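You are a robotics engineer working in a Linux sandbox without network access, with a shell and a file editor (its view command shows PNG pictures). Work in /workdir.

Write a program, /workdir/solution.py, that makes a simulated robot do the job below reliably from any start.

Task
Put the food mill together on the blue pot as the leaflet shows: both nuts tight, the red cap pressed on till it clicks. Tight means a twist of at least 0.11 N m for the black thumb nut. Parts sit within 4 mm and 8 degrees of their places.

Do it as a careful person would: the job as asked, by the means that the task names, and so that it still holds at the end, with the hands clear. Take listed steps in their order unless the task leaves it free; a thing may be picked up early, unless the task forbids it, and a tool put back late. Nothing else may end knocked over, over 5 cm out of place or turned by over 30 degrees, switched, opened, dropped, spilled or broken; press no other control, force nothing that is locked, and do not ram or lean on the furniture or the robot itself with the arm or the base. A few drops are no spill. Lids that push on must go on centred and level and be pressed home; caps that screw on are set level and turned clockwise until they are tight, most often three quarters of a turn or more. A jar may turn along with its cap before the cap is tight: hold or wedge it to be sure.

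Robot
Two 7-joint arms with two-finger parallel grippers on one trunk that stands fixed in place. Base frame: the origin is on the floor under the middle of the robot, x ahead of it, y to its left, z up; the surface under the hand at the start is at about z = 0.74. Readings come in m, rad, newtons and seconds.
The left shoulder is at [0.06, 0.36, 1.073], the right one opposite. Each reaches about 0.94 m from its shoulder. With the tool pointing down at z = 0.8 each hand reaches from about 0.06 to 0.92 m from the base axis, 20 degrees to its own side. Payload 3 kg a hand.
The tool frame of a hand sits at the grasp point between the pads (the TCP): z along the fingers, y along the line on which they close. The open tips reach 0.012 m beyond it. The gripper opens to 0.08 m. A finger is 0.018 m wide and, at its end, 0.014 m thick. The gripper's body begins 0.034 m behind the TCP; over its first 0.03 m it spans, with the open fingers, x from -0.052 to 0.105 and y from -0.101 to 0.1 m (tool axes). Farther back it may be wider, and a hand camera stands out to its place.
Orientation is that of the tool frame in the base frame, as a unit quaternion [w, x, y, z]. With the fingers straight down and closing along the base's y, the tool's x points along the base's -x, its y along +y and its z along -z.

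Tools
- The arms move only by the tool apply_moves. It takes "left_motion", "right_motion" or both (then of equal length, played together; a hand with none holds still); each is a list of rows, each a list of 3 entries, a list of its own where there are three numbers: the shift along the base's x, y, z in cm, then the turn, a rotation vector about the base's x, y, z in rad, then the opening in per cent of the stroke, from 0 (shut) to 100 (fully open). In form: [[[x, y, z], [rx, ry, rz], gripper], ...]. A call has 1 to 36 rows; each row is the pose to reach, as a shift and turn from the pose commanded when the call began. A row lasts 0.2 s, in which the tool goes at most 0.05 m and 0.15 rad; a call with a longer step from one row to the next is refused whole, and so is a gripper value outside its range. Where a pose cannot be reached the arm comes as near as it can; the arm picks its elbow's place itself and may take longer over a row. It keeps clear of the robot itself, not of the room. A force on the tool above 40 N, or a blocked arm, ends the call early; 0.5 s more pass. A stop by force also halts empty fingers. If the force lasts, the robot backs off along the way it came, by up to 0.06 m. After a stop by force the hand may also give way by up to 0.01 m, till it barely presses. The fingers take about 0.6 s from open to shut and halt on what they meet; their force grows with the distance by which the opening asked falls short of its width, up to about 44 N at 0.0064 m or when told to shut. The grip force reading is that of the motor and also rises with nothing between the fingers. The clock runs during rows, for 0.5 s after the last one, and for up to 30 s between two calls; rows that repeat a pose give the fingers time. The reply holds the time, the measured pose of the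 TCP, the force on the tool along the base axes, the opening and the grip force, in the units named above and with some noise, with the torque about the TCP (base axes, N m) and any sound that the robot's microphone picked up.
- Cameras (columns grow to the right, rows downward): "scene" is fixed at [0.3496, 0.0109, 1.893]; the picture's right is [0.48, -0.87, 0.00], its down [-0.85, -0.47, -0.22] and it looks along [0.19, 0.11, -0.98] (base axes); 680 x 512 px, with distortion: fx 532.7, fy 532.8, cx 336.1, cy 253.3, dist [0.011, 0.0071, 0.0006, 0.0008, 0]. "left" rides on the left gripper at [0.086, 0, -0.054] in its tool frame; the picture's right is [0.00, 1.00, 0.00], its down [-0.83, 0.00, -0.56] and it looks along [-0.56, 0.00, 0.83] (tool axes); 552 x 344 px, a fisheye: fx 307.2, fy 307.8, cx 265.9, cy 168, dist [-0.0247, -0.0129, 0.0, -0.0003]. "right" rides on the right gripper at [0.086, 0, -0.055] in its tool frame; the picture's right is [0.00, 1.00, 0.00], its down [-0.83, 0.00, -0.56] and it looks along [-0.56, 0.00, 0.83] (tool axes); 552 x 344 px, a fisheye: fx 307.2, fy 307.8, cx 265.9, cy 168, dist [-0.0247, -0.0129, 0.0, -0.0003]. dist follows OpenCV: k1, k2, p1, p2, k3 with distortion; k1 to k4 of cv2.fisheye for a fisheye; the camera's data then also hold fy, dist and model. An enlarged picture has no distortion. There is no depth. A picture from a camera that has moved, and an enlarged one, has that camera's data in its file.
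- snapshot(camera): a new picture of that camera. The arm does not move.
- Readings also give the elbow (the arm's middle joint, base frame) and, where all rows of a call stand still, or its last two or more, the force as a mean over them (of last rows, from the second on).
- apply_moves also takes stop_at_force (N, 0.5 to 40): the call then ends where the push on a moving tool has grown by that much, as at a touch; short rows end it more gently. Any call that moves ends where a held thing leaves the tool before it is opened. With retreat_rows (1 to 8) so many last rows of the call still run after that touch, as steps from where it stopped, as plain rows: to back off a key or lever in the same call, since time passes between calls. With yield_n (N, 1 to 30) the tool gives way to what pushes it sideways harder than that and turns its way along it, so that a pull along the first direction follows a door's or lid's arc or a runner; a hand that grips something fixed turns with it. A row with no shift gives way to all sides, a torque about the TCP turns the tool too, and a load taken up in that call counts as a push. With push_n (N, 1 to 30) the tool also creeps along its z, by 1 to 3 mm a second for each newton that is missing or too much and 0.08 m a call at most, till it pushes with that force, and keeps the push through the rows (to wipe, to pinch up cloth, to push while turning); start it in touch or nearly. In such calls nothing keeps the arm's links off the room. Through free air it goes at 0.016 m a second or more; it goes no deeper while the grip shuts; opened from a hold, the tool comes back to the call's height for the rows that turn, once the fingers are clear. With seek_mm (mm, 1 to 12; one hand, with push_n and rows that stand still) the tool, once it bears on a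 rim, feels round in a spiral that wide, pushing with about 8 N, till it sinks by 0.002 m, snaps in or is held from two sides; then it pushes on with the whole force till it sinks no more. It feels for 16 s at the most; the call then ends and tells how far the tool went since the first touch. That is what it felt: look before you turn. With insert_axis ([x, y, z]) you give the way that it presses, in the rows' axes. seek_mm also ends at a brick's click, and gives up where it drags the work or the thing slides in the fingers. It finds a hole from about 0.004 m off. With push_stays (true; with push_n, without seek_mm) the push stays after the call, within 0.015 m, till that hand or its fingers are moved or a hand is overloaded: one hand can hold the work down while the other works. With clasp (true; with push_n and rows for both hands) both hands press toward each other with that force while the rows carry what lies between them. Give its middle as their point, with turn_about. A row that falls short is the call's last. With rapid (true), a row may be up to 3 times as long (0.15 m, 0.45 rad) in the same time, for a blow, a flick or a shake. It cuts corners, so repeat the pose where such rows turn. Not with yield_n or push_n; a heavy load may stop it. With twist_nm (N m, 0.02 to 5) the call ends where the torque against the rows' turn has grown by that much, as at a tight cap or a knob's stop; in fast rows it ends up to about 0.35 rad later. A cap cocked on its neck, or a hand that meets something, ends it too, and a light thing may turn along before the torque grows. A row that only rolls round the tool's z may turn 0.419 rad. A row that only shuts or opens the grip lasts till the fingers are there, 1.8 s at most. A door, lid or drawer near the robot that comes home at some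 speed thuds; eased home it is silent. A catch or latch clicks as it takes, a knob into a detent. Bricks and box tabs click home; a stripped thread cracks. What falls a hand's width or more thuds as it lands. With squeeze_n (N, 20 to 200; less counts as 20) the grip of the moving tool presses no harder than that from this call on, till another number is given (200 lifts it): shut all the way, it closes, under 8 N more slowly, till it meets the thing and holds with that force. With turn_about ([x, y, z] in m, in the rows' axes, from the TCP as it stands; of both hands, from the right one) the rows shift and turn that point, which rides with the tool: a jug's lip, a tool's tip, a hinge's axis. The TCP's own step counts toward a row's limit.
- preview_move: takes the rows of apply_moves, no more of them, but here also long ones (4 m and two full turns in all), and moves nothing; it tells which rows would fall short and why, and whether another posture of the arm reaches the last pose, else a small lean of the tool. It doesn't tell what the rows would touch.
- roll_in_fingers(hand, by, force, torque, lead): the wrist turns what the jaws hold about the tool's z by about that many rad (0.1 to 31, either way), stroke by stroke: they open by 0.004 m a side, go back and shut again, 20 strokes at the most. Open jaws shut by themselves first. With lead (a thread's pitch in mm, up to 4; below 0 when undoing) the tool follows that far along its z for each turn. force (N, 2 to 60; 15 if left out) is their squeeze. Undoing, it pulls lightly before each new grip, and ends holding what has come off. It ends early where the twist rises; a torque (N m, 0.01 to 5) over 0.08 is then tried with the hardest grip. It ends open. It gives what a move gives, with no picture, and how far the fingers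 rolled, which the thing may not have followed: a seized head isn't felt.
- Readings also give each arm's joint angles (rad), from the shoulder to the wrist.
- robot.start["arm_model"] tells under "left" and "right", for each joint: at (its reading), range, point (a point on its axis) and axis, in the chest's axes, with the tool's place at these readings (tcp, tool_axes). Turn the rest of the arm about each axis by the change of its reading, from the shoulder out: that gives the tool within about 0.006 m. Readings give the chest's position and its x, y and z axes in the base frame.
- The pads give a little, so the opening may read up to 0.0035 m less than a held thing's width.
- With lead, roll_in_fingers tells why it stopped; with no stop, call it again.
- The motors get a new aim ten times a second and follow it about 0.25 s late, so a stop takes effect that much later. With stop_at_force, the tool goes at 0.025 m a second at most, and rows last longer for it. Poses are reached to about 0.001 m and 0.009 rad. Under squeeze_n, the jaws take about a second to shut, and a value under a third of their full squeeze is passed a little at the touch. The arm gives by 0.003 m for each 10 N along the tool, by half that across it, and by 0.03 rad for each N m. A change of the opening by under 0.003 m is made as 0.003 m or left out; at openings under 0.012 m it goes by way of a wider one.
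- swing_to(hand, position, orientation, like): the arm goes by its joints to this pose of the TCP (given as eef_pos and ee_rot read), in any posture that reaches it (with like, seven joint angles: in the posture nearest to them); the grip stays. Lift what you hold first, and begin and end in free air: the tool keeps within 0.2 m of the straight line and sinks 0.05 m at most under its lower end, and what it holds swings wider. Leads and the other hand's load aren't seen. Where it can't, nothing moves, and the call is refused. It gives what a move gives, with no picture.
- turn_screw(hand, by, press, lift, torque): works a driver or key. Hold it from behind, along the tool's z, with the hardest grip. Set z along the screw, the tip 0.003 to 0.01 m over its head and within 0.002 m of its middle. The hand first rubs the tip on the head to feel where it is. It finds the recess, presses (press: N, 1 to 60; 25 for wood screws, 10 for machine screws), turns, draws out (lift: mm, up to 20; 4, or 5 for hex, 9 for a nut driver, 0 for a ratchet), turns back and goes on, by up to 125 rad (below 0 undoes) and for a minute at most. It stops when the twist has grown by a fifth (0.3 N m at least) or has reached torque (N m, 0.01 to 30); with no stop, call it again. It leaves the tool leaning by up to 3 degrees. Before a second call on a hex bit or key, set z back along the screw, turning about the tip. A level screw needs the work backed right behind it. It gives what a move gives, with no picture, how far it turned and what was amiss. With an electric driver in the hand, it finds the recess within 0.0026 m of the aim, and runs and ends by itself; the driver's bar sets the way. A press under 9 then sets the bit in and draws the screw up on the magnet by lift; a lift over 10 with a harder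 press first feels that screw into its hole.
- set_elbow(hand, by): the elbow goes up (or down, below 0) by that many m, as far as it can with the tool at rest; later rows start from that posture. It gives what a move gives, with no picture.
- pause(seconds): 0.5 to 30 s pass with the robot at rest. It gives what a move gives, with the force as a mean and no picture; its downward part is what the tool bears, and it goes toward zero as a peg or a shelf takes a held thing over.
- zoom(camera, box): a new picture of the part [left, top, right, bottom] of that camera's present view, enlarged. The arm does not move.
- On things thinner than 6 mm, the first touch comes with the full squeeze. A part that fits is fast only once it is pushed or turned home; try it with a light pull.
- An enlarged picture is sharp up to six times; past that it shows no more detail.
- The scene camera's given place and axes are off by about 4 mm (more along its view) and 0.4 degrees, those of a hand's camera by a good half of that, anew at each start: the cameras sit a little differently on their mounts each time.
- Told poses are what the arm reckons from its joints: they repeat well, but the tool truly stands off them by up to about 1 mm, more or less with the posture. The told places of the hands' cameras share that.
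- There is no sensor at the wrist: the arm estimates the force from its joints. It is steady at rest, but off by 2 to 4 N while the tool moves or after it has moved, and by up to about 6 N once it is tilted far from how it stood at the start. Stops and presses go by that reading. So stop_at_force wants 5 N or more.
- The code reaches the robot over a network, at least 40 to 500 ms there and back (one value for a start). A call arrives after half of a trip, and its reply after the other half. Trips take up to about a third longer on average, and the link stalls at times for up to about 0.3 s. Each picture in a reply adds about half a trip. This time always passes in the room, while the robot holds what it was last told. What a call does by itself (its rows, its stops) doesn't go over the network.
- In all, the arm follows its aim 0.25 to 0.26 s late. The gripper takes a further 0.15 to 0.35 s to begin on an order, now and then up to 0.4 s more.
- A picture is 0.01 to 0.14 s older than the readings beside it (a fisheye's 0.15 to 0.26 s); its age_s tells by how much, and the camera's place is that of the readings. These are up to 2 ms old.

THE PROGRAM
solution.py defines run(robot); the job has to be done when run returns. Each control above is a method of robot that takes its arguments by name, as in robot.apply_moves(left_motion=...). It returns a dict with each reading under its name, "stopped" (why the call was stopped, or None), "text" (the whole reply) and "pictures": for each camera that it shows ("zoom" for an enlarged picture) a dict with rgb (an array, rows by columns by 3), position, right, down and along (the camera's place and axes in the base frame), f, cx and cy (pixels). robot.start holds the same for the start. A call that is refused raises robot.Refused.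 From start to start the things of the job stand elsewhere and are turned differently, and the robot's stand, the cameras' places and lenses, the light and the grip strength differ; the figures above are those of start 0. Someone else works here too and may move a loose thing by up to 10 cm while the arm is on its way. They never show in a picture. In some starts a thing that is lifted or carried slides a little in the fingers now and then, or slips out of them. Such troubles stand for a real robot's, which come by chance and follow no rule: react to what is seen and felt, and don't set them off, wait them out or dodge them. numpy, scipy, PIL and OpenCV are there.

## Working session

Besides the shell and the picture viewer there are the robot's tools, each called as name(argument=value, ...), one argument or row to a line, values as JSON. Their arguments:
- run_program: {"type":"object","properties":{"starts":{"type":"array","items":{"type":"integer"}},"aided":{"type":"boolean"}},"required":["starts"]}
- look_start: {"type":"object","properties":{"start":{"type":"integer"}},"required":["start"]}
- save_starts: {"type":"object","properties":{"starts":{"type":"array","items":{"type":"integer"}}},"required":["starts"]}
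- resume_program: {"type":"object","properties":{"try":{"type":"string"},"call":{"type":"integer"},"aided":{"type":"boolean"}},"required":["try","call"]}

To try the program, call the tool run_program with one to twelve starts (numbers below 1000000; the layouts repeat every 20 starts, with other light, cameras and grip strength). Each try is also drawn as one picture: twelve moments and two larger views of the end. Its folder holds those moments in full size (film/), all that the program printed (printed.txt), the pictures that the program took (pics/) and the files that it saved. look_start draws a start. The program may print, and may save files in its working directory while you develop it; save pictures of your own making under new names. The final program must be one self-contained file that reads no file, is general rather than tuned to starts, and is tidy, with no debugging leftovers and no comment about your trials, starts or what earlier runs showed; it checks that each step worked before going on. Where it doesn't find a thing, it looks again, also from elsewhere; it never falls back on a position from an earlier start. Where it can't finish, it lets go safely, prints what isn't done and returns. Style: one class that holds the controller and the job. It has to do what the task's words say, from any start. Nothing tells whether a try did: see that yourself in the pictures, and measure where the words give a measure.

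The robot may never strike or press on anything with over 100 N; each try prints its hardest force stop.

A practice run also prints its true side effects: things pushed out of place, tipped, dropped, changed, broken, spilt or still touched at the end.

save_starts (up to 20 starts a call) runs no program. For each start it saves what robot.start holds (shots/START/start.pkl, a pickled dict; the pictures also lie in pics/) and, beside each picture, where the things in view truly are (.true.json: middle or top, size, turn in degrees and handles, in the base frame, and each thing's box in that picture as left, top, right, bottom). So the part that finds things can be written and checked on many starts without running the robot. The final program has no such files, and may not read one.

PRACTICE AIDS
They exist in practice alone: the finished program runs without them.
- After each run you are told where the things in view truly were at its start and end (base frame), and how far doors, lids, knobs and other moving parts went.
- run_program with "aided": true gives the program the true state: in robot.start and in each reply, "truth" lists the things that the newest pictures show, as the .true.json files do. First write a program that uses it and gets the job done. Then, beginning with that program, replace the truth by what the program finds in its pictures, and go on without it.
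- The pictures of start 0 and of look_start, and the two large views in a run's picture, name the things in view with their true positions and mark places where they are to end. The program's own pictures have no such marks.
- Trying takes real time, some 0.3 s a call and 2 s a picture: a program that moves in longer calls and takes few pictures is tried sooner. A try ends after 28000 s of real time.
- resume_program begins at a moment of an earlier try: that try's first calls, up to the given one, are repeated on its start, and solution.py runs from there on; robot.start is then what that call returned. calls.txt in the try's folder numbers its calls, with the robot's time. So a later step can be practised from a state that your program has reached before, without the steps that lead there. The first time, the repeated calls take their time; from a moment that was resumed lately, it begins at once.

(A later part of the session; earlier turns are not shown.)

```bash
cd /workdir && cat src/50_job.py
```

```text
# --------------------------------------------------------------------- job

class FoodMill:
    """Drives the robot through the job. A step that goes wrong raises RuntimeError and is begun again."""

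    def __init__(self, robot):
        self.robot, self.reply = robot, robot.start
        self.lenses = {hand: robot.start["pictures"][hand] for hand in SIDES}
        self.mounts = {hand: inverse(self.tool(hand)) @ told_camera(self.lenses[hand]) for hand in SIDES}
        self.calibrated = set()
        self.openings = {hand: WIDE_OPEN for hand in SIDES}
        self.at = {}
        self.seated = []
        self.free_spots = []
        self.tried = {hand: [] for hand in SIDES}
        self.load = None
        self.clicked = False

    # ------------------------------------------------------------- moving

    def tool(self, hand):
        w, x, y, z = self.reply[hand + "_ee_rot"]
        return pose(self.reply[hand + "_eef_pos"], Rotation.from_quat([x, y, z, w]).as_rotvec())

    def width(self, hand):
        return self.reply[hand + "_gripper_width"]

    def send(self, hand, steps, **options):
        """Play rows of shifts and turns; returns why they were stopped, if they were."""
        percent = float(np.clip(100 * self.openings[hand] / WIDE_OPEN, 0, 100))
        rows = [[(100 * np.asarray(way, float)).tolist(), np.asarray(turn, float).tolist(), percent]
                for way, turn in steps]
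        self.reply = self.robot.apply_moves(**{hand + "_motion": rows}, **options)
        self.clicked |= any(sound in str(self.reply.get("heard")) for sound in ("click", "snap"))
        if self.load and self.width(self.load.hand) < STEPS[self.load.name].width / 2:
            raise RuntimeError(f"the {self.load.name} slipped out of the fingers")
        return self.reply["stopped"]

    def follow(self, hand, poses, batch=22, **options):
        base = self.tool(hand)
        for first in range(0, len(poses), batch):
            part = poses[first:first + batch]
            stopped = self.send(hand, [((at - base)[:3, 3], rotvec(at @ inverse(base))) for at in part], **options)
            if stopped:
                return stopped
            base = part[-1]
        return None

    def go(self, hand, *stations, step=45 * MM, settle=STEADY_ROWS):
        """Move through stations in free air, and stand for so many rows while the arm stops swaying."""
        poses = through(hand, self.tool(hand), stations, step)
        stopped = self.follow(hand, poses + poses[-1:] * settle)
        if stopped or length((self.tool(hand) - stations[-1])[:3, 3]) > 8 * MM:
            raise RuntimeError(stopped or f"the {hand} arm fell short")

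    def home_in(self, hand, goal):
        """Take a pose as exactly as the arm can."""
        for _ in range(4):
            self.go(hand, goal, step=15 * MM)
            if length((self.tool(hand) - goal)[:2, 3]) < 0.25 * MM:
                break

    def feel(self, hand, goal, force=6, step=MM):
        """Move slowly toward a pose; true if the tool met something on the way."""
        way = length((goal - self.tool(hand))[:3, 3])
        poses = leg(hand, self.tool(hand), goal, max(step, way / 33))
        return bool(self.follow(hand, poses + poses[-1:], batch=36, stop_at_force=force))

    def set_opening(self, hand, opening):
        self.openings[hand] = opening
        self.send(hand, [(np.zeros(3), np.zeros(3))])

    def clearance(self, hand, tool, opening, without=None, load=None):
        """The least gap between the hand in a pose, with its load, and all that is known."""
        clouds = [carry(at, shape_of(name).cloud) for name, at in self.at.items()
                  if name != without and apart(at, tool) < 0.3 + 2 * shape_of(name).radius]
        cloud = np.vstack(clouds + [np.zeros((1, 3))])
        least = length(cloud - wrist_of(hand, tool)).min() - 70 * MM
        cloud = cloud[length(cloud - tool[:3, 3]) < 0.24]
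        least = gap(HAND_BODY + finger_solids(opening), carry(inverse(tool), cloud)).min(initial=least)
        if load:
            least = gap(shape_of(load.name).solids, carry(inverse(tool @ load.pose), cloud)).min(initial=least)
        return least

    def has_room(self, hand, tool, load=None):
        """Whether an arm can take a pose, with its open hand and its load well clear of everything."""
        return (np.isfinite(strain(hand, tool))
                and self.clearance(hand, tool, WIDE_OPEN, load and load.name, load) > 12 * MM)

    def travel(self, hand, goal, settle=STEADY_ROWS):
        """Go to a pose over the top of everything, with the other hand out of the way."""
        if goal is not PARKS[hand]:
            self.park("right" if hand == "left" else "left")
        start = self.tool(hand)
        lowest = TABLE + (0.13 if apart(start, goal) > 0.05 else 0.05)
        for height in np.arange(max(min(start[2, 3], goal[2, 3]), lowest), 1.2, 0.02):
            rise, sink = at_height(start, max(height, start[2, 3])), at_height(goal, max(height, goal[2, 3]))
            way = detour(hand, rise, sink)
            if all(self.clearance(hand, tool, self.openings[hand] or self.width(hand), load=self.load) > 12 * MM
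                   for tool in [rise] + through(hand, rise, way + [sink], 25 * MM)[:-1]):
                break
        up, down = ([high] if high[2, 3] > low[2, 3] + MM else [] for high, low in ((rise, start), (sink, goal)))
        self.go(hand, *up, *way, *down, goal, settle=settle)

    def twisted(self, hand):
        """Whether an arm's elbow has wandered far from the top."""
        return abs(self.reply[hand + "_joint angles"][2]) > 0.7

    def park(self, hand):
        """Take an arm aside, and put its elbow back up."""
        if apart(self.tool(hand), PARKS[hand]) > 0.02:
            self.travel(hand, PARKS[hand], settle=0)
        if self.twisted(hand):
            x, y, z, w = Rotation.from_matrix(PARKS[hand][:3, :3]).as_quat().tolist()
            self.reply = self.robot.swing_to(hand=hand, position=PARKS[hand][:3, 3].tolist(),
                                             orientation=[w, x, y, z], like=PARK_JOINTS)

    # ------------------------------------------------------------- seeing

    def view(self, hand, point, radius, without=None):
        """An enlarged picture of the surroundings of a point."""
        tool, lens = self.tool(hand), self.lenses[hand]
        camera = tool @ self.mounts[hand]
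        local = carry(inverse(camera), point)
        half = max(np.arctan2(radius, length(local)) * lens["f"], 46)
        middle, size = fisheye_pixels(lens, local), np.array(lens["rgb"].shape[1::-1])
        low = np.clip(middle - half, 0, size - 92)
        box = np.r_[low, np.clip(middle + half, low + 92, size)]
        picture = self.robot.zoom(camera=hand, box=[int(side) for side in box])["pictures"]["zoom"]
        things = dict(self.at, **({self.load.name: tool @ self.load.pose} if self.load else {}))
        hidden = (without, "leaflet", "hopper" if without in ("bar", "stud 1", "stud 2") else None)
        blockers = [(shape_of(name).solids, at) for name, at in things.items()
                    if name not in hidden and length(at[:2, 3] - point[:2]) < 0.2]
        return make_view(picture, camera, [(finger_solids(self.width(hand)), tool)] + blockers)

    def view_of(self, name, hand, margin):
        part = shape_of(name)
        return self.view(hand, carry(self.at[name], part.middle), max(0.85 * part.radius + margin, 25 * MM), name)

    def calibrate(self, hand):
        """Find how the camera truly sits, from the finger tips in its picture."""
        tool, opening = self.tool(hand), self.width(hand)
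        views = [self.view(hand, carry(tool, (0, side * (opening / 2 + 7 * MM), 0)), 22 * MM) for side in (-1, 1)]
        for view in views:
            view.blockers = []
        seen, quality = fit(finger_shape(opening), tool, views, [7 * MM] * 3 + [0.15 * DEG] * 3,
                            views[0].camera, tries=8000)
        if quality > 0.7:
            self.mounts[hand] = inverse(seen) @ views[0].camera
            self.calibrated.add(hand)

    def refine(self, name, views, *spread, tries=1500):
        """Fit a thing near where it is thought to be; returns the pose and the fit's quality."""
        start = self.at[name]
        part = SHAPES["bar on hopper"] if name == "bar" and name in self.seated else shape_of(name)
        at, quality = fit(part, start, views, spread_of(name, *spread), start @ shift(*shape_of(name).middle), tries)
        return at, quality * looks_like(kind_of(name), at, views[0])

    def identify(self, name, views):
        """Fit a thing whose place is only roughly known; a small loose one may lie any way up."""
        part, start = shape_of(name), self.at[name]
        best = self.refine(name, views, 4, 5, 3, 15, tries=3000)
        on_table = start[2, 3] < TABLE + 40 * MM
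        if best[1] > (0.95 if on_table and kind_of(name) not in TINTS else 0.75):
            return best
        if kind_of(name) not in TINTS or not on_table:
            wider = self.refine(name, views, 8, 8, 18, 15, tries=15000)
            return wider if wider[1] > best[1] + 0.04 else best
        middle = np.r_[carry(start, part.middle)[:2], TABLE + BOARD / 2]
        stances = [shift(z=part.middle[2]) @ pitch(turn) for turn in (0, np.pi)]
        stances += [shift(z=11 * MM) @ spin(turn) @ pitch(np.pi / 2) for turn in np.arange(8) * 45 * DEG]
        for number, stance in enumerate(stances):
            if number == 2 and best[1] > 0.75:
                break
            centre = shift(*middle) @ stance
            at, quality = fit(part, centre @ shift(*-part.middle), views,
                              spread_of(name, 9, 9, 8 if number < 2 else 26, 15), centre, 6000)
            if quality > best[1] + 0.04 and looks_like(kind_of(name), at, views[0]):
                best = at, quality
        return best

    def viewpoints(self, name):
        """Hands, each with a pair of poses from which to look at a thing, the nearest first."""
        part = shape_of(name)
        middle = carry(self.at[name], part.middle)
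        found = []
        for hand in SIDES:
            bearing = azimuth(hand, middle)
            for turn in (0, -1.1, 1.1):
                for back in (0, 0.05, 0.1, 0.15):
                    tool = (shift(*middle) @ spin(bearing) @ shift(-back, 0, 0.09 + part.radius)
                            @ spin(turn) @ TOOL_DOWN)
                    aside = LOOK_ASIDE * (levelled(self.at[name]) if name == "bar" else tool)[:2, 1]
                    pair = [shift(*side * aside) @ tool for side in (1, -1)]
                    if all(self.has_room(hand, station) for station in pair):
                        cost = length(middle - SHOULDERS[hand]) + apart(tool, self.tool(hand)) + abs(turn) / 10
                        found.append((cost + 3 * back, hand, pair))
                        break
        return [(hand, pair) for _, hand, pair in sorted(found, key=lambda entry: entry[0])]

    def inspect(self, name):
        """Look closely at a thing where it is thought to be; true if it is there."""
        for hand, pair in self.viewpoints(name)[:2]:
            self.openings[hand], views = WIDE_OPEN, []
            for station in pair:
                self.travel(hand, station)
                views.append(self.view_of(name, hand, 22 * MM))
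            at, quality = self.identify(name, views)
            if quality > 0.57:
                self.at[name] = levelled(at) if tilt_of(at) < 2.5 * DEG else at
                return True
        return False

    def locate(self, name):
        """Make sure of a thing's pose, searching the table if it isn't where it was."""
        if name in self.at and self.inspect(name):
            return
        last_seen = self.at.pop(name, None)
        for offset in (0.03, -0.03):
            table, false_leads = self.survey(offset), []
            while name in self.at:
                if self.inspect(name):
                    return
                false_leads.append(self.at.pop(name))
                if len(false_leads) < 3:
                    self.note_best_match(table, name, false_leads)
        if last_seen is not None:
            self.at[name] = last_seen
        raise RuntimeError(f"the {name} is nowhere to be seen")

    def find_mill(self):
        """Look for the mill as far as it is built; its parts have moved as one."""
        name = next((name for name in ("bar", "hopper") if name in self.seated), "pot")
        before = self.at.get(name, np.eye(4))
        self.locate(name)
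        turn = wrap(yaw_of(self.at[name]) - yaw_of(before), np.pi)
        change = pose(np.r_[self.at[name][:2, 3], 0], turn * UP) @ shift(*-before[:2, 3])
        for other in {*self.seated, "stud 1", "stud 2"} & set(self.at) - {name}:
            self.at[other] = change @ self.at[other]
        if name != "pot" and not self.sits(name):
            raise RuntimeError(f"the {name} has come off its seat")

    def note_studs(self):
        for number in "12":
            self.at["stud " + number] = self.at["bar"] @ STEPS["nut " + number].seat

    def update(self, name, views, roughly):
        """Note a thing's pose anew. A stud that doesn't show well stays where the bar puts it."""
        kind = kind_of(name)
        if kind == "stud":
            spread = (2, 1, 0.1, 0)
        elif roughly:
            spread = (5, 2, 4, 15) if kind in TINTS else (5, 2, 1, 5)
        else:
            spread = (1.5, 1, 0.5, 1)
        at, quality = self.refine(name, views, *spread, tries=3000 if roughly else 1500)
        if quality > 0.45:
            self.at[name] = at
        elif kind != "stud":
            raise RuntimeError(f"the {name} is no longer where it was")

    def look_around(self, hand, names, station):
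        """Fit things, and the load, to views from both sides, and again with one from the middle.

        station(side) gives the tool's pose before it is moved to that side.
        """
        sightings = {name: [] for name in names}
        for side in (1, -1, 0):
            tool = station(side)
            tool = shift(*side * LOOK_ASIDE * tool[:2, 1]) @ tool
            if side and not np.isfinite(strain(hand, tool)):
                tool = shift(*(SHOULDERS[hand] - tool[:3, 3])[:2] * 0.05) @ tool
            self.travel(hand, tool)
            if self.load and side >= 0:
                self.measure_load()
            for name, views in sightings.items():
                views.append(self.view_of(name, hand, 10 * MM))
                if name in ("paddle", "disc"):
                    top = carry(self.at[name], (0, 0, shape_of(name).height))
                    views.append(self.view(hand, top, 25 * MM, name))
                if side <= 0:
                    self.update(name, views, roughly=side < 0)
                if name == "bar":
                    self.note_studs()

    def survey(self, offset=0.0):
        """Fly both cameras over the table and note where the loose things are."""
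< truncated lines 290-409 >
...).min() - radius
            cost = strain("left", pose(np.r_[spot, TABLE], azimuth("left", spot) * UP) @ TOOL_DOWN)
            cost += length(spot - origin[:2, 3]) + max(0, 1 - room / 0.07) + max(0, 1 - flat / (radius + 0.02))
            if np.isfinite(cost):
                found.append((cost, spot))
        return sorted(found, key=lambda entry: entry[0])

    def plan_transfer(self, name):
        """The hand, grasp and resting pose that make a part easier to take: nearer, upright, or turned."""
        part, best = shape_of(name), (np.inf, None)
        spots = self.resting_spots(name, self.at[name])[:40:2]
        for cost, hand, grasp, angle in self.grasps(name, np.pi):
            tilt, extra = release_tilt(name, angle)
            cost += extra
            load = SimpleNamespace(name=name, pose=inverse(grasp))
            stance = pose(turn=grasp[:3, 1] * tilt)
            stance[2, 3] = TABLE - carry(stance, part.cloud)[:, 2].min()
            for extra, spot in spots:
                for heading in np.arange(12) * 30 * DEG * (cost + extra < best[0]):
                    rest = shift(*spot) @ spin(heading) @ stance
                    total = cost + extra + strain(hand, rest @ grasp)
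                    if name == "crank":
                        total += strain("left", levelled(rest) @ TOOL_DOWN)
                    if total < best[0] and self.has_room(hand, rest @ grasp, load):
                        best = total, (hand, grasp, rest)
        if best[1] is None:
            raise RuntimeError(f"no hand can take the {name}")
        return best[1]

    # ----------------------------------------------------------- handling

    def close_on(self, name, hand, tool, width):
        """Bring the open fingers down around a part, and shut them. A board's edge may stop them a little high."""
        self.openings[hand] = width + FINGER_PLAY
        self.go(hand, tool @ shift(z=-28 * MM), step=15 * MM, settle=1)
        self.feel(hand, tool, force=8, step=3 * MM)
        arrived = length((self.tool(hand) - tool)[:3, 3]) < (7 if kind_of(name) in TINTS else 4) * MM
        if arrived:
            self.set_opening(hand, 0)
        if not arrived or abs(self.width(hand) - width) > 2.5 * MM:
            self.let_go(name, hand)
            raise RuntimeError(f"the fingers missed the {name}")

    def let_go(self, name, hand):
        """Open as wide as there is room for, and draw back."""
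        openings = STEPS[name].width + np.array([36, 26, 16]) * MM
        roomy = [wide for wide in openings if self.clearance(hand, self.tool(hand), wide, without=name) > 3 * MM]
        self.set_opening(hand, max(roomy, default=STEPS[name].width + 11 * MM))
        self.go(hand, self.tool(hand) @ shift(z=-PICK_GAP), step=15 * MM, settle=0)

    def approach(self, name, hand, grasp):
        """Hover at a part and look once more at how it lies."""
        self.openings[hand] = STEPS[name].width + FINGER_PLAY + 20 * MM * (name != "hopper")
        self.travel(hand, self.at[name] @ grasp @ shift(z=-PICK_GAP))
        at, quality = self.refine(name, [self.view_of(name, hand, 12 * MM)], 4, 3,
                                  1.5 if tilt_of(self.at[name]) < 35 * DEG else 4, 3)
        if quality < 0.5:
            raise RuntimeError(f"the {name} is no longer where it was")
        self.at[name] = levelled(at) if tilt_of(self.at[name]) < 2.5 * DEG else at

    def pick(self, name, hand, grasp):
        self.tried[hand].append(self.at[name] @ grasp)
        self.approach(name, hand, grasp)
        self.close_on(name, hand, self.at[name] @ grasp, STEPS[name].width)
        self.clicked = False
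        lifted, at = shift(z=self.lift_for(name)) @ self.tool(hand), self.at.pop(name)
        self.load = SimpleNamespace(name=name, hand=hand, pose=inverse(self.tool(hand)) @ at, origin=at)
        self.go(hand, lifted, lifted @ shift(z=-PICK_GAP), step=10 * MM, settle=0)

    def measure_load(self):
        """Find how the part lies in the fingers; it may have slid along the pads or swung between them."""
        load = self.load
        tool, part = self.tool(load.hand), shape_of(load.name)
        start = tool @ load.pose
        view = self.view(load.hand, carry(start, part.middle), max(0.9 * part.radius, 35 * MM), load.name)
        turn = min(part.period / 2, (15 if kind_of(load.name) == "nut" else 4) * DEG)
        closing = start[:3, :3].T @ tool[:3, 1]
        frame = pose(tool[:3, 3], rotvec(start @ spin(np.arctan2(closing[1], closing[0]) - np.pi / 2)))
        at, quality = start, 0.0
        for slide, swing, tries in ((1, 0.5, 500), (7, 0.5, 3000), (7, 14, 9000)):
            spread = [slide * MM, MM, slide * MM, min(swing, 2) * DEG, swing * DEG, turn]
            found = fit(part, start, [view], spread, tool if load.name == "hopper" else frame, tries)
            if found[1] > quality + 0.04:
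                at, quality = found
        if quality < 0.5:
            raise RuntimeError(f"the {load.name} doesn't lie in the fingers as it should")
        load.pose = inverse(tool) @ at

    def release(self):
        load, self.load = self.load, None
        self.at[load.name] = self.tool(load.hand) @ load.pose
        self.let_go(load.name, load.hand)

    def set_down(self, rest):
        """Lower the load onto the table or a board, and let it go."""
        hand, tool = self.load.hand, rest @ inverse(self.load.pose)
        self.travel(hand, shift(z=BOARD + 12 * MM) @ tool, settle=0)
        self.feel(hand, shift(z=-2 * MM) @ tool)
        self.release()

    def over(self, name, grasp, height=0.0):
        """The upright tool's pose at a height over its grasp on a seated part."""
        point = carry(self.at[name], grasp[:3, 3])
        return pose(point + height * UP, rotvec(levelled(self.at[name]) @ grasp))

    def over_seat(self, yaw, height):
        """The tool's pose that holds the load at a height over its seat."""
        return self.seat(self.load.name, yaw) @ shift(z=height) @ inverse(self.load.pose)

    def line_up(self, yaw):
        """Bring the load over its seat, and measure both."""
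        name = self.load.name
        spec = STEPS[name]
        top = max(carry(self.at[other], shape_of(other).cloud)[:, 2].max() for other in self.seated)
        high = max(spec.entry + 2 * LOOK_GAP, top + LOOK_GAP - self.seat(name)[2, 3])
        self.look_around(self.load.hand, filter(None, (spec.base, spec.guide)),
                         lambda side: self.over_seat(yaw, high if side else spec.entry + LOOK_GAP))

    def insert(self, yaw, nudge):
        """Lower the load onto its seat by feel, trying a nudge to each side where it catches; true once it is down."""
        hand, spec = self.load.hand, STEPS[self.load.name]
        height = spec.entry
        for way in NUDGES @ self.tool(hand)[:2, :2].T:
            self.home_in(hand, shift(*nudge * way) @ self.over_seat(yaw, height + 2.5 * MM))
            bottom = self.over_seat(yaw, spec.drop or -1.5 * MM)
            self.feel(hand, at_height(self.tool(hand), bottom[2, 3]))
            height = (self.tool(hand) - self.over_seat(yaw, 0))[2, 3]
            if height < spec.drop + 2.5 * MM:
                return True
        self.go(hand, self.over_seat(yaw, spec.entry + LOOK_GAP), step=10 * MM, settle=0)
        return False

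    def eccentricity(self, paddle):
        """The horizontal way from the hopper's axis to the paddle's shoulder."""
        return (carry(paddle, (0, 0, 62 * MM)) - carry(self.at["hopper"], (0, 0, 60 * MM)))[:2]

    def drag_to_middle(self, hand, paddle):
        """With the paddle in the fingers, slide it and the disc to the hopper's axis."""
        change = shift(*-self.eccentricity(paddle))
        self.home_in(hand, change @ self.tool(hand))
        for name in {"disc", "paddle", "sleeve"} & set(self.seated):
            self.at[name] = change @ self.at[name]

    def put_in_place(self, yaw):
        """Fit the load to its seat and let it go."""
        name, hand = self.load.name, self.load.hand
        for nudge in (0.7 * MM, 1.2 * MM):
            self.line_up(yaw)
            if self.insert(yaw, nudge):
                if name == "paddle":
                    self.go(hand, shift(z=MM) @ self.tool(hand), settle=0)
                    self.drag_to_middle(hand, self.tool(hand) @ self.load.pose)
                self.release()
                return
            if name == "bar" and length(self.eccentricity(self.at["paddle"])) > 0.8 * MM:
                break
        raise RuntimeError(f"the {name} won't go into its place")

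    def sits(self, name, rise=None):
        """Whether a part, as last seen, is on its seat or no more than a rise over it."""
        at = self.at[name]
        error = inverse(self.seat(name, yaw_of(at))) @ at
        return (length(error[:2, 3]) < 7 * MM and -5 * MM < error[2, 3] < (rise or STEPS[name].drop + 2.5 * MM)
                and length(rotvec(error)) < {"nut": 25, "crank": 10, "cap": 10}.get(kind_of(name), 5) * DEG)

    # -------------------------------------------------------------- steps

    def install(self, name):
        """Bring a part to its seat, by way of a better spot if need be, until it is seen to sit."""
        self.seated = [other for other in self.seated if other != name]
        if name == "bar" and (name not in self.at or apart(self.at[name], self.at["hopper"]) > 0.05):
            self.centre_paddle()
        for _ in range(6):
            for hand in filter(self.twisted, SIDES):
                self.park(hand)
            self.locate(name)
            if self.sits(name):
                self.seated.append(name)
                return
            plan = self.plan_fitting(name)
            hand, grasp, goal = plan or self.plan_transfer(name)
            self.pick(name, hand, grasp)
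            if plan:
                self.put_in_place(goal)
            else:
                self.set_down(goal)
        raise RuntimeError(f"the {name} doesn't stay in its place")

    def centre_paddle(self):
        """The bar only passes the paddle's shoulder if that is in the middle; take it there by its square."""
        hand, grasp = self.upright_grasp("paddle", 76 * MM, 0.03, 90 * DEG)
        self.openings[hand] = 0.05
        self.look_around(hand, ("hopper", "paddle"), lambda side: self.over("paddle", grasp, PICK_GAP))
        if length(self.eccentricity(self.at["paddle"])) > 0.5 * MM:
            self.close_on("paddle", hand, self.over("paddle", grasp), 6.6 * MM)
            self.drag_to_middle(hand, self.at["paddle"])
            self.let_go("paddle", hand)

    def tighten(self, name):
        """Screw a nut down until the torque no longer turns it, and see that it bears on the bar."""
        spec = STEPS[name]
        hand, grasp = self.upright_grasp(name, spec.grip, spec.width + FINGER_PLAY)
        self.openings[hand] = 0.06
        self.look_around(hand, [name], lambda side: self.over(name, grasp, 28 * MM))
        self.close_on(name, hand, self.over(name, grasp), spec.width)
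        twists = 0
        for _ in range(6):
            self.reply = self.robot.roll_in_fingers(hand=hand, by=20, force=15, torque=NUT_TORQUE, lead=1)
            stopped = self.reply["stopped"] or ""
            twists = twists + 1 if "torque asked" in stopped else 0
            if twists == 2 or (stopped and not twists):
                break
        self.let_go(name, hand)
        self.find_mill()
        if twists < 2:
            raise RuntimeError(f"{name} isn't tight yet")
        self.at[name] = at_height(self.at[name], self.seat(name)[2, 3])
        self.look_around(hand, [name], lambda side: self.over(name, grasp, 28 * MM))
        if not self.sits(name, 2 * MM):
            raise RuntimeError(f"{name} doesn't bear on the bar")

    def press_cap(self, name):
        """Press the cap down with the shut finger tips, harder each time, until it clicks."""
        hand, grasp = self.upright_grasp(name, shape_of(name).height + FINGER_TIP, 0)
        self.openings[hand] = 0
        for force in CAP_FORCES:
            self.travel(hand, self.over(name, grasp, 8 * MM))
            self.feel(hand, self.over(name, grasp, -15 * MM), force)
            if self.clicked:
                break
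        self.travel(hand, self.over(name, grasp, PICK_GAP), settle=0)
        self.openings[hand] = 0.06
        self.look_around(hand, [name], lambda side: self.over(name, grasp, PICK_GAP))
        if not self.sits(name, (3.7 if self.clicked else 1) * MM):
            raise RuntimeError("the cap hasn't clicked home")

    def free_hands(self):
        """Put a load on a free spot, or else back where it was, and open the fingers."""
        load = self.load
        if load and self.width(load.hand) > STEPS[load.name].width / 2:
            foot = np.r_[load.origin[:2, 3], carry(load.origin, shape_of(load.name).cloud)[:, 2].min()]
            rests = (shift(*np.r_[spot, TABLE] - foot) @ load.origin
                     for _, spot in self.resting_spots(load.name, load.origin))
            self.set_down(next((rest for rest in rests if self.has_room(load.hand, rest @ inverse(load.pose), load)),
                               load.origin))
        elif load:
            self.load, self.at[load.name] = None, load.origin
        for hand in SIDES:
            if self.openings[hand] == 0:
                self.set_opening(hand, self.width(hand) + 30 * MM)

    def recover(self):
        self.free_hands()
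        self.find_mill()

    def do_step(self, name):
        """Find the pot, or fit a part and make it fast."""
        if name == "pot":
            self.survey()
            self.locate(name)
            self.seated.append(name)
            return
        self.install(name)
        if kind_of(name) == "nut":
            self.tighten(name)
        if name == "cap":
            self.press_cap(name)

    def persist(self, name):
        """Try a step until it has worked; false if it never does."""
        for attempt in range(8):
            try:
                if attempt:
                    self.recover()
                self.do_step(name)
                return True
            except (RuntimeError, self.robot.Refused) as trouble:
                print(f"{name}: {trouble}")
        return False

    def withdraw(self):
        """Put down whatever is still held, and take both hands away."""
        for action in (self.free_hands, lambda: self.park("left"), lambda: self.park("right")):
            try:
                action()
            except (RuntimeError, self.robot.Refused) as trouble:
                print(f"taking the hands away: {trouble}")

    def assemble(self):
        """Do the steps in their order, as far as they can be done."""
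        steps = ["pot", *STEPS]
        while steps and self.persist(steps[0]):
            steps.pop(0)
        self.withdraw()
        print("not done: " + ", ".join(steps) if steps else "the food mill is together")


def run(robot):
    FoodMill(robot).assemble()
```

```bash
cd /workdir && sed -n 286,412p src/50_job.py
```

```text
                    self.note_studs()

    def survey(self, offset=0.0):
        """Fly both cameras over the table and note where the loose things are."""
        shots = []
        for hand, lanes in (("right", (-0.32, -0.10)), ("left", (0.12, 0.34, 0.56))):
            stations = [(0.40, 22), (0.55, 22), (0.65, 3)]
            self.openings[hand] = WIDE_OPEN
            for y in lanes:
                for x, lean in stations:
                    tool = pitch(lean * DEG) @ TOOL_DOWN
                    tool[:3, 3] = (x + offset / 2, y + offset, 1.12) - (tool @ self.mounts[hand])[:3, 3]
                    self.travel(hand, tool, settle=1)
                    if hand not in self.calibrated:
                        self.calibrate(hand)
                    shots.append((hand, self.robot.snapshot(camera=hand)["pictures"][hand], self.tool(hand)))
                stations.reverse()
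        table = table_map([(picture, tool @ self.mounts[hand]) for hand, picture, tool in shots],
                          (0.2, -0.62), (1.02, 0.8))
        self.at = {name: self.at[name] for name in self.seated if name in self.at}
        for name in ("leaflet", "hopper", "pot", "bar", "crank", "disc", "cap", "nut 1", "nut 2",
                     "paddle", "sleeve", "bush"):
            if name not in self.at:
                self.note_best_match(table, name)
        self.free_spots = free_spots(table, [at[:2, 3] for name, at in self.at.items() if name != "leaflet"],
                                     self.free_spots)
        return table

    def note_best_match(self, table, name, false_leads=()):
        kind, part = kind_of(name), shape_of(name)
        matches = [] if kind in ("nut", "cap") else outline_matches(table, kind)
        matches = [match for match in matches if match[0] > {"leaflet": 0.25, "sleeve": 0.3, "bush": 0.3}.get(kind, 0)]
        for _, at in matches + (tint_matches(table, kind) if kind in TINTS else []):
            middle = carry(at, part.middle)[:2]
            taken = any(length(carry(there, shape_of(other).cloud)[:, :2] - middle).min() < 11 * MM
                        for other, there in self.at.items()
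                        if (other, kind) != ("paddle", "bush") and not {name, other} <= set(self.seated))
            if not taken and not any(apart(at, lead) < 10 * MM for lead in false_leads):
                self.at[name] = at
                return

    # ----------------------------------------------------------- planning

    def lift_for(self, name):
        """How far a part has to go straight up to come free."""
        return STEPS[name].entry + 5 * MM if self.at[name][2, 3] > TABLE + 40 * MM else 15 * MM

    def grasps(self, name, most_pitch):
        """Ways to take a part, as (cost, hand, tool pose in the part's frame, pitch), the best first."""
        at, part, opening = self.at[name], shape_of(name), STEPS[name].width + FINGER_PLAY
        floor = max(TABLE, carry(at, part.cloud)[:, 2].min() - MM)
        tips = np.array([(x, y, FINGER_TIP) for x in (-9 * MM, 9 * MM) for y in (-0.03, 0.03)])
        found = []
        for grasp, angle, extra in ways_to_hold(name, at):
            grasp = grasp @ shift(z=-np.clip(floor + MM - carry(at @ grasp, tips)[:, 2].min(), 0, 3 * MM))
            tool = at @ grasp
            if abs(angle) > most_pitch or carry(tool, HAND_CORNERS)[:, 2].min() < TABLE + BOARD + 1.5 * MM:
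                continue
            if gap(HAND_BODY + finger_solids(opening), carry(inverse(grasp), part.cloud)).min() < MM:
                continue
            hover = tool @ shift(z=-PICK_GAP)
            stations = [tool, shift(z=self.lift_for(name)) @ tool] + [shift(z=rise) @ hover for rise in (0, 0.05, 0.1)]
            for hand in SIDES:
                cost, around = extra + max(strain(hand, tool), strain(hand, hover)), np.inf
                for station in stations:
                    if np.isfinite(cost) and around > MM:
                        around = min(around, self.clearance(hand, station, opening, without=name))
                cost += 3 * sum(apart(tool, tried) < 6 * MM and length(rotvec(inverse(tried) @ tool)) < 25 * DEG
                                for tried in self.tried[hand])
                if np.isfinite(cost) and around > MM:
                    found.append((cost + max(0, 1 - around / (20 * MM)) * 2, hand, grasp, angle))
        return sorted(found, key=lambda entry: entry[0])

    def upright_grasp(self, name, height, opening, turn_step=30 * DEG):
        """The easiest hand and upright tool pose, in the part's frame, on the axis of a seated part."""
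        found = []
        for hand in SIDES:
            for turn in np.arange(0, 2 * np.pi, turn_step):
                grasp = shift(z=height) @ spin(turn) @ TOOL_DOWN
                tool = levelled(self.at[name]) @ grasp
                around = self.clearance(hand, tool, opening, without=name)
                found.append((strain(hand, tool) + max(0, 1 - around / (5 * MM)), hand, grasp))
        return min(found, key=lambda entry: entry[0])[1:]

    def seat(self, name, yaw=0.0):
        """Where a part belongs, turned as near to a yaw as the leaflet allows."""
        spec = STEPS[name]
        entry = (self.at[spec.base] @ spec.seat @ shift(z=spec.entry))[:3, 3]
        if spec.guide in self.at:
            guide = self.at[spec.guide]
            entry[:2] = carry(guide, (0, 0, entry[2] - guide[2, 3]))[:2]
        if name in ("paddle", "bar", "crank"):
            wanted = yaw_of(self.at["paddle"]) + np.pi / 2 if name == "crank" else yaw_of(self.at["hopper"])
            yaw += wrap(wanted - yaw, np.pi)
        return pose(entry - spec.entry * UP, yaw * UP)

    def plan_fitting(self, name):
        """The hand, grasp and final yaw with which a part can go straight to its seat, if any."""
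        spec, best = STEPS[name], (np.inf, None)
        yaws = {round(wrap(yaw_of(self.seat(name, yaw))), 3) for yaw in np.arange(24) * 15 * DEG}
        if name == "hopper":
            yaws = azimuth("left", self.at["pot"][:3, 3]) + np.array([-105, -90, -75, 75, 90, 105]) * DEG
        seats = [(yaw, self.seat(name, yaw)) for yaw in sorted(yaws)]
        for cost, hand, grasp, angle in self.grasps(name, 25 * DEG):
            cost += abs(angle) / (15 * DEG) + handicap(name, grasp)
            if cost >= best[0]:
                continue
            options = [(max(strain(hand, seat @ shift(z=rise) @ grasp) for rise in (0, spec.entry + 0.08)), yaw, seat)
                       for yaw, seat in seats]
            for extra, yaw, seat in sorted(options, key=lambda entry: entry[0]):
                if cost + extra >= best[0]:
                    break
                tool = seat @ shift(z=spec.drop) @ grasp
                if self.clearance(hand, tool, spec.width + 10 * MM, without=name) > 0.7 * MM:
                    best = cost + extra, (hand, grasp, yaw)
        return best[1]

    def resting_spots(self, name, origin):
        """Free spots for a part within the left hand's reach, each with a cost, the best first."""
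        radius = length(shape_of(name).cloud[:, :2]).max()
        others = np.vstack([carry(at, shape_of(other).cloud)[:, :2] for other, at in self.at.items() if other != name])
        found = []
        for spot, flat in self.free_spots:
            room = length(others - spot).min() - radius
            cost = strain("left", pose(np.r_[spot, TABLE], azimuth("left", spot) * UP) @ TOOL_DOWN)
            cost += length(spot - origin[:2, 3]) + max(0, 1 - room / 0.07) + max(0, 1 - flat / (radius + 0.02))
            if np.isfinite(cost):
```

```bash
cd /workdir && cat src/10_geometry.py src/20_models.py
```

```text
"""Put the food mill together on the blue pot, in the order of the leaflet.

Every part is found by fitting a wire model of it to the edges in the hand
cameras' pictures: on the table, again in the fingers, and once more in its
place. Poses are 4 x 4 matrices in the base frame; lengths are in metres.
"""
from types import SimpleNamespace

import cv2
import numpy as np
from scipy.spatial.transform import Rotation

MM = 0.001
DEG = np.pi / 180
UP = np.array([0.0, 0.0, 1.0])
TOOL_DOWN = np.diag([-1.0, 1.0, -1.0, 1.0])


# ---------------------------------------------------------------- geometry

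def pose(position=(0, 0, 0), turn=(0, 0, 0)):
    """The pose at a position, turned by a rotation vector."""
    matrix = np.eye(4)
    matrix[:3, :3] = Rotation.from_rotvec(turn).as_matrix()
    matrix[:3, 3] = position
    return matrix


def shift(x=0.0, y=0.0, z=0.0):
    return pose((x, y, z))


def spin(angle):
    return pose(turn=(0, 0, angle))


def pitch(angle):
    return pose(turn=(0, angle, 0))


def inverse(matrix):
    return np.linalg.inv(matrix)


def carry(matrix, points):
    return np.asarray(points) @ matrix[:3, :3].T + matrix[:3, 3]


def rotvec(matrix):
    return Rotation.from_matrix(matrix[:3, :3]).as_rotvec()


def wrap(angle, period=2 * np.pi):
    return (angle + period / 2) % period - period / 2


def length(vector):
    return np.linalg.norm(vector, axis=-1)


def tilt_of(matrix):
    return np.arccos(np.clip(matrix[2, 2], -1, 1))


def swing_and_yaw(matrix):
    """Split an orientation into a turn about the vertical and the lean that follows it."""
    axis = np.cross(UP, matrix[:3, 2])
    lean = axis / max(length(axis), 1e-9) * tilt_of(matrix)
    level = pose(turn=-lean) @ matrix
    return lean, np.arctan2(level[1, 0], level[0, 0])


def yaw_of(matrix):
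    return swing_and_yaw(matrix)[1]


def levelled(matrix):
    return pose(matrix[:3, 3], (0, 0, yaw_of(matrix)))


def apart(a, b):
    """Horizontal distance between two poses."""
    return length(a[:2, 3] - b[:2, 3])


# ------------------------------------------------------------------ shapes
# Shapes are written in millimetres, with z up from the part's foot. An edge
# sample holds a point, the edge's direction and, for the outline of a round
# wall, its signed radius (the point then lies on the axis).

def curve(points):
    points = np.asarray(points, float)
    along = np.diff(points, axis=0)
    middle = (points[1:] + points[:-1]) / 2
    return np.c_[middle * MM, along / length(along)[:, None], np.zeros(len(along))]


def line(a, b, count):
    return curve(np.linspace(a, b, count + 1))


def circle(radius, z, count, x=0.0):
    angle = np.linspace(0, 2 * np.pi, count, endpoint=False)
    cos, sin, zero = np.cos(angle), np.sin(angle), np.zeros(count)
    return np.c_[(x + radius * cos) * MM, radius * sin * MM, zero + z * MM, -sin, cos, zero, zero]


def wall(radius, z0, z1, count, x=0.0):
    axis = line((x, 0, z0), (x, 0, z1), count)
    return np.vstack([axis + [0, 0, 0, 0, 0, 0, side * radius * MM] for side in (-1, 1)])


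def rectangle(x0, x1, half, z, along, across):
    """A level rectangle, left open at its corners."""
    return np.vstack([line((x0 + 1, y, z), (x1 - 1, y, z), along) for y in (-half, half)]
                     + [line((x, 1 - half, z), (x, half - 1, z), across) for x in (x0, x1)])


def twofold(edges):
    return np.vstack([edges, edges * [-1, -1, 1, -1, -1, 1, 1]])


def ring(z0, z1, outer, inner=-99.0, x=0.0):
    """A round solid; a radius may be a pair, for its lower and its upper end."""
    return "ring", np.r_[z0, z1, np.broadcast_to(outer, 2), np.broadcast_to(inner, 2), x] * MM


def box(x0, x1, y0, y1, z0, z1):
    return "box", np.array([[x0, y0, z0], [x1, y1, z1]]) * MM


def blades(radius, high, low):
    """Two blades, each winding down from one height to the other over a third of a turn."""
    return "blades", np.array([radius, high, low]) * MM


def gap(solids, points):
    """How far points lie outside a set of solids (below zero inside)."""
    nearest = np.full(points.shape[:-1], np.inf)
    for form, size in solids:
        if form == "box":
            outside = np.maximum(size[0] - points, points - size[1]).max(-1)
        elif form == "blades":
            radius = np.hypot(points[..., 0], points[..., 1])
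            turn = wrap(np.arctan2(points[..., 1], points[..., 0]) - 60 * DEG, np.pi) / (60 * DEG)
            above = points[..., 2] - np.interp(turn, (-1, 1), size[1:])
            outside = np.maximum.reduce([radius - size[0], (np.abs(turn) - 1) * radius, above, -4 * MM - above])
        else:
            z0, z1, outer0, outer1, inner0, inner1, x = size
            z = points[..., 2]
            part = np.clip((z - z0) / (z1 - z0), 0, 1)
            radius = np.hypot(points[..., 0] - x, points[..., 1])
            outside = np.maximum.reduce([z0 - z, z - z1, radius - outer0 - part * (outer1 - outer0),
                                         inner0 + part * (inner1 - inner0) - radius])
        nearest = np.minimum(nearest, outside)
    return nearest


def skin(solids, step):
    """Points spread over the surfaces of solids."""
    def steps(low, high):
        return np.linspace(low, high, int(np.ceil((high - low) / step)) + 1)

    clouds = []
    for form, size in solids:
        if form == "box":
            grid = np.stack(np.meshgrid(*map(steps, size[0], size[1])), -1).reshape(-1, 3)
            clouds.append(grid[gap([(form, size)], grid) > -1e-6])
            continue
        if form == "blades":
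            radius, turn = (grid.ravel() for grid in np.meshgrid(steps(0, size[0]), np.linspace(0, 120 * DEG, 25)))
            blade = np.c_[radius * np.cos(turn), radius * np.sin(turn), np.interp(turn, (0, 120 * DEG), size[1:])]
            clouds += [blade, blade * [-1, -1, 1]]
            continue
        z0, z1, outer0, outer1, inner0, inner1, x = size
        for z in steps(z0, z1):
            outer, inner = (np.interp(z, (z0, z1), ends) for ends in ((outer0, outer1), (inner0, inner1)))
            for radius in steps(max(inner, 0), outer) if z == z1 else [outer]:
                angle = steps(0, 2 * np.pi * radius) / max(radius, 1e-9)
                clouds.append(np.c_[x + radius * np.cos(angle), radius * np.sin(angle), np.full(len(angle), z)])
    return np.vstack(clouds)


def shape(edges, solids, period=0.0, step=4 * MM):
    """Edges to fit, and solids that hide them and take up room.

    The shape looks the same after a turn by period about z (0: after any turn).
    """
    cloud = skin(solids, step)
    low, high = cloud.min(0), cloud.max(0)
    middle = (low + high) / 2
    return SimpleNamespace(edges=np.vstack(edges), groups=edges, solids=solids, cloud=cloud, period=period,
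                           middle=middle, height=high[2], radius=length(cloud - middle).max())


def blade_edges():
    turn = np.linspace(0, 120 * DEG, 25)
    rim = np.c_[45.2 * np.cos(turn), 45.2 * np.sin(turn), np.linspace(22.0, 2.2, 25)]
    spokes = [line(end * [0.3, 0.3, 1], end, 10) for end in (rim[0], rim[-1])]
    return [twofold(edge) for edge in [curve(rim)] + spokes]


def knurl(z):
    turn = np.linspace(0, 2 * np.pi, 73)
    radius = 11.35 + 0.43 * np.cos(12 * turn)
    return curve(np.c_[radius * np.cos(turn), radius * np.sin(turn), np.full(73, z)])


SHAPES = {
    "pot": shape(
        [circle(75, 80, 72), circle(72, 80, 72), wall(75, 10, 76, 10)],
        [ring(0, 80, 75, 72), ring(0, 3, 75)]),
    "hopper": shape(
        [circle(86, 60, 72), circle(83, 60, 72), circle(43, 3, 36),
         twofold(line((112, -12, 59.6), (112, 12, 59.6), 6)),
         twofold(np.vstack([line((90, y, 59.6), (110, y, 59.6), 5) for y in (-13.8, 13.8)])),
         twofold(wall(3, 62, 79, 6, x=98.1))],
        [ring(3, 60, (53, 86), (50, 83)), ring(0, 3, 53, 43), ring(20, 23, 80, 62),
         box(86, 111.8, -13.6, 13.6, 50, 59.6), box(-111.8, -86, -13.6, 13.6, 50, 59.6),
         ring(60, 81, 3, x=98.1), ring(60, 81, 3, x=-98.1)], np.pi),
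    "disc": shape(
        [circle(48.5, 3, 72), circle(9, 18, 28), circle(3.45, 18, 20), wall(9, 6, 17, 4)],
        [ring(0, 3, 48.5), ring(3, 18, 9, 3.45)]),
    "paddle": shape(
        blade_edges() + [circle(12.5, 24, 24), wall(12.5, 14, 23, 3), wall(5, 26, 61, 14), wall(3, 75, 84, 6),
                         circle(2, 86.2, 10),
                         twofold(np.vstack([line((3.55, y, 63), (3.55, y, 72), 4) for y in (-3.55, 3.55)]))],
        [ring(0, 13, 3), ring(13, 24, 12.5), ring(24, 62, 5), box(-3.55, 3.55, -3.55, 3.55, 62, 74),
         ring(74, 86, 3), blades(45, 21.8, 2)], np.pi),
    "sleeve": shape(
        [circle(10, 28, 36), circle(5.5, 28, 24), wall(10, 2, 26, 10), circle(10, 0, 24), circle(5.5, 0, 16)],
        [ring(0, 28, 10, 5.5)]),
    "bar": shape(
        [rectangle(-112, 112, 11, 8, 44, 6), circle(5.55, 8, 20), twofold(circle(3.5, 8, 14, x=98.1))],
        [box(-112, 112, -11, 11, 0, 8)], np.pi),
    "bar on hopper": shape(
        [rectangle(-112, 112, 11, 8, 44, 6), circle(86, 0, 72), circle(83, 0, 72)],
        [box(-112, 112, -11, 11, 0, 8), ring(-57, 0, (53, 86), (50, 83))], np.pi),
    "stud": shape(
        [wall(3, 1, 10.5, 10), circle(2.1, 13, 16), circle(3, 0.1, 16)],
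        [ring(0, 11, 3), ring(11, 13, (3, 2.1))]),
    "nut": shape(
        [knurl(16), circle(3.3, 16, 20), wall(11.9, 5, 15, 8), knurl(4.5)[::2],
         circle(8, 0, 28), wall(8, 0.5, 4, 2), circle(3.3, 0, 20)],
        [ring(4.5, 16, 11.2, 3.3), ring(0, 4.5, 8, 3.3)], 30 * DEG),
    "crank": shape(
        [rectangle(-9.7, 9.7, 9.78, 12.08, 7, 7), rectangle(-4, 4, 4, 12.08, 5, 5),
         rectangle(-9.7, 9.7, 9.78, 0.4, 5, 5),
         twofold(np.vstack([line((9.65, y, 1), (9.65, y, 11), 4) for y in (-9.77, 9.77)])),
         np.vstack([line((12, y, 7.3), (58, y, 7.3), 12) for y in (-7.76, 7.76)]),
         np.vstack([line((12, y, 1.63), (58, y, 1.63), 8) for y in (-7.76, 7.76)]),
         wall(11.85, 29, 40, 6, x=55.95), circle(11.7, 42.8, 24, x=55.95), circle(5.9, 7.6, 14, x=55.95)],
        [box(-9.65, 9.65, -9.75, 9.75, 0, 12), box(9.65, 64, -7.7, 7.7, 1.6, 7.2),
         ring(7, 26, (5, 11.5), x=55.95), ring(26, 42.8, 11.4, x=55.95), ring(42.8, 46, (11, 7), x=55.95)],
        2 * np.pi),
    "cap": shape(
        [circle(10, 14.8, 36), wall(10, 1, 14, 8), circle(10, 0, 28)],
        [ring(0, 14.8, 10), ring(14.8, 18, (10, 2))]),
    "bush": shape(
        [circle(9, 16, 28), circle(3.5, 16, 20)],
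        [ring(0, 16, 9, 3.5)]),
    "leaflet": shape(
        [line((1, -205, 2), (1, 205, 2), 30)] + [line((6, y, 6), (62, y, 86), 20) for y in (-210, 210)],
        [box(0.7 * z, 0.7 * z + 12, -210, 210, z, z + 12) for z in range(0, 265, 12)], 2 * np.pi, 12 * MM),
}


def finger_shape(opening):
    """The edges of both finger tips in the tool frame, to find the camera's mount by."""
    ends = [((8.0, 1.5, 10.4), (8.05, 8.7, 10.5)), ((8.3, 9.9, 10.3), (8.3, 13.6, 10.3)),
            ((8.9, 9.45, 9.6), (9.1, 9.35, -5.0)), ((8.95, 1.7, -5.4), (9.05, 8.6, -5.5)),
            ((-8.15, 0.7, -5.6), (-8.0, 7.2, -5.85)), ((8.0, 8.0, -5.9), (-7.4, 8.0, -5.9)),
            ((8.85, 14.3, 9.2), (8.9, 14.4, -5.0))]
    edges = np.vstack([line(a, b, int(length(np.subtract(a, b)))) for a, b in ends]) + [0, opening / 2, 0, 0, 0, 0, 0]
    edges = np.vstack([edges, edges * [1, -1, 1, 1, -1, 1, 1]])
    return SimpleNamespace(edges=edges, solids=[], cloud=edges[:, :3], middle=np.zeros(3), radius=0.01)


def finger_solids(opening):
    inner, solids = opening / MM / 2, []
    for y0, y1, z0, z1 in ((0, 15, -6.5, 12), (8, 21, -15, -6.5), (12, 27, -26, -15), (10, 27, -34, -26)):
        solids += [box(-9.5, 9.5, inner + y0, inner + y1, z0, z1), box(-9.5, 9.5, -inner - y1, -inner - y0, z0, z1)]
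    return solids


HAND_BODY = [box(-40, 40, -108, 108, -125, -34), box(0, 111, -34, 34, -125, -34), box(-55, 0, -34, 34, -125, -50),
             ring(-260, -100, 60)]
HAND_CORNERS = np.array([(x, side * y, -34) for x, y in ((-52, 28), (105, 28), (-34, 102), (34, 102))
                         for side in (-1, 1)]) * MM
```

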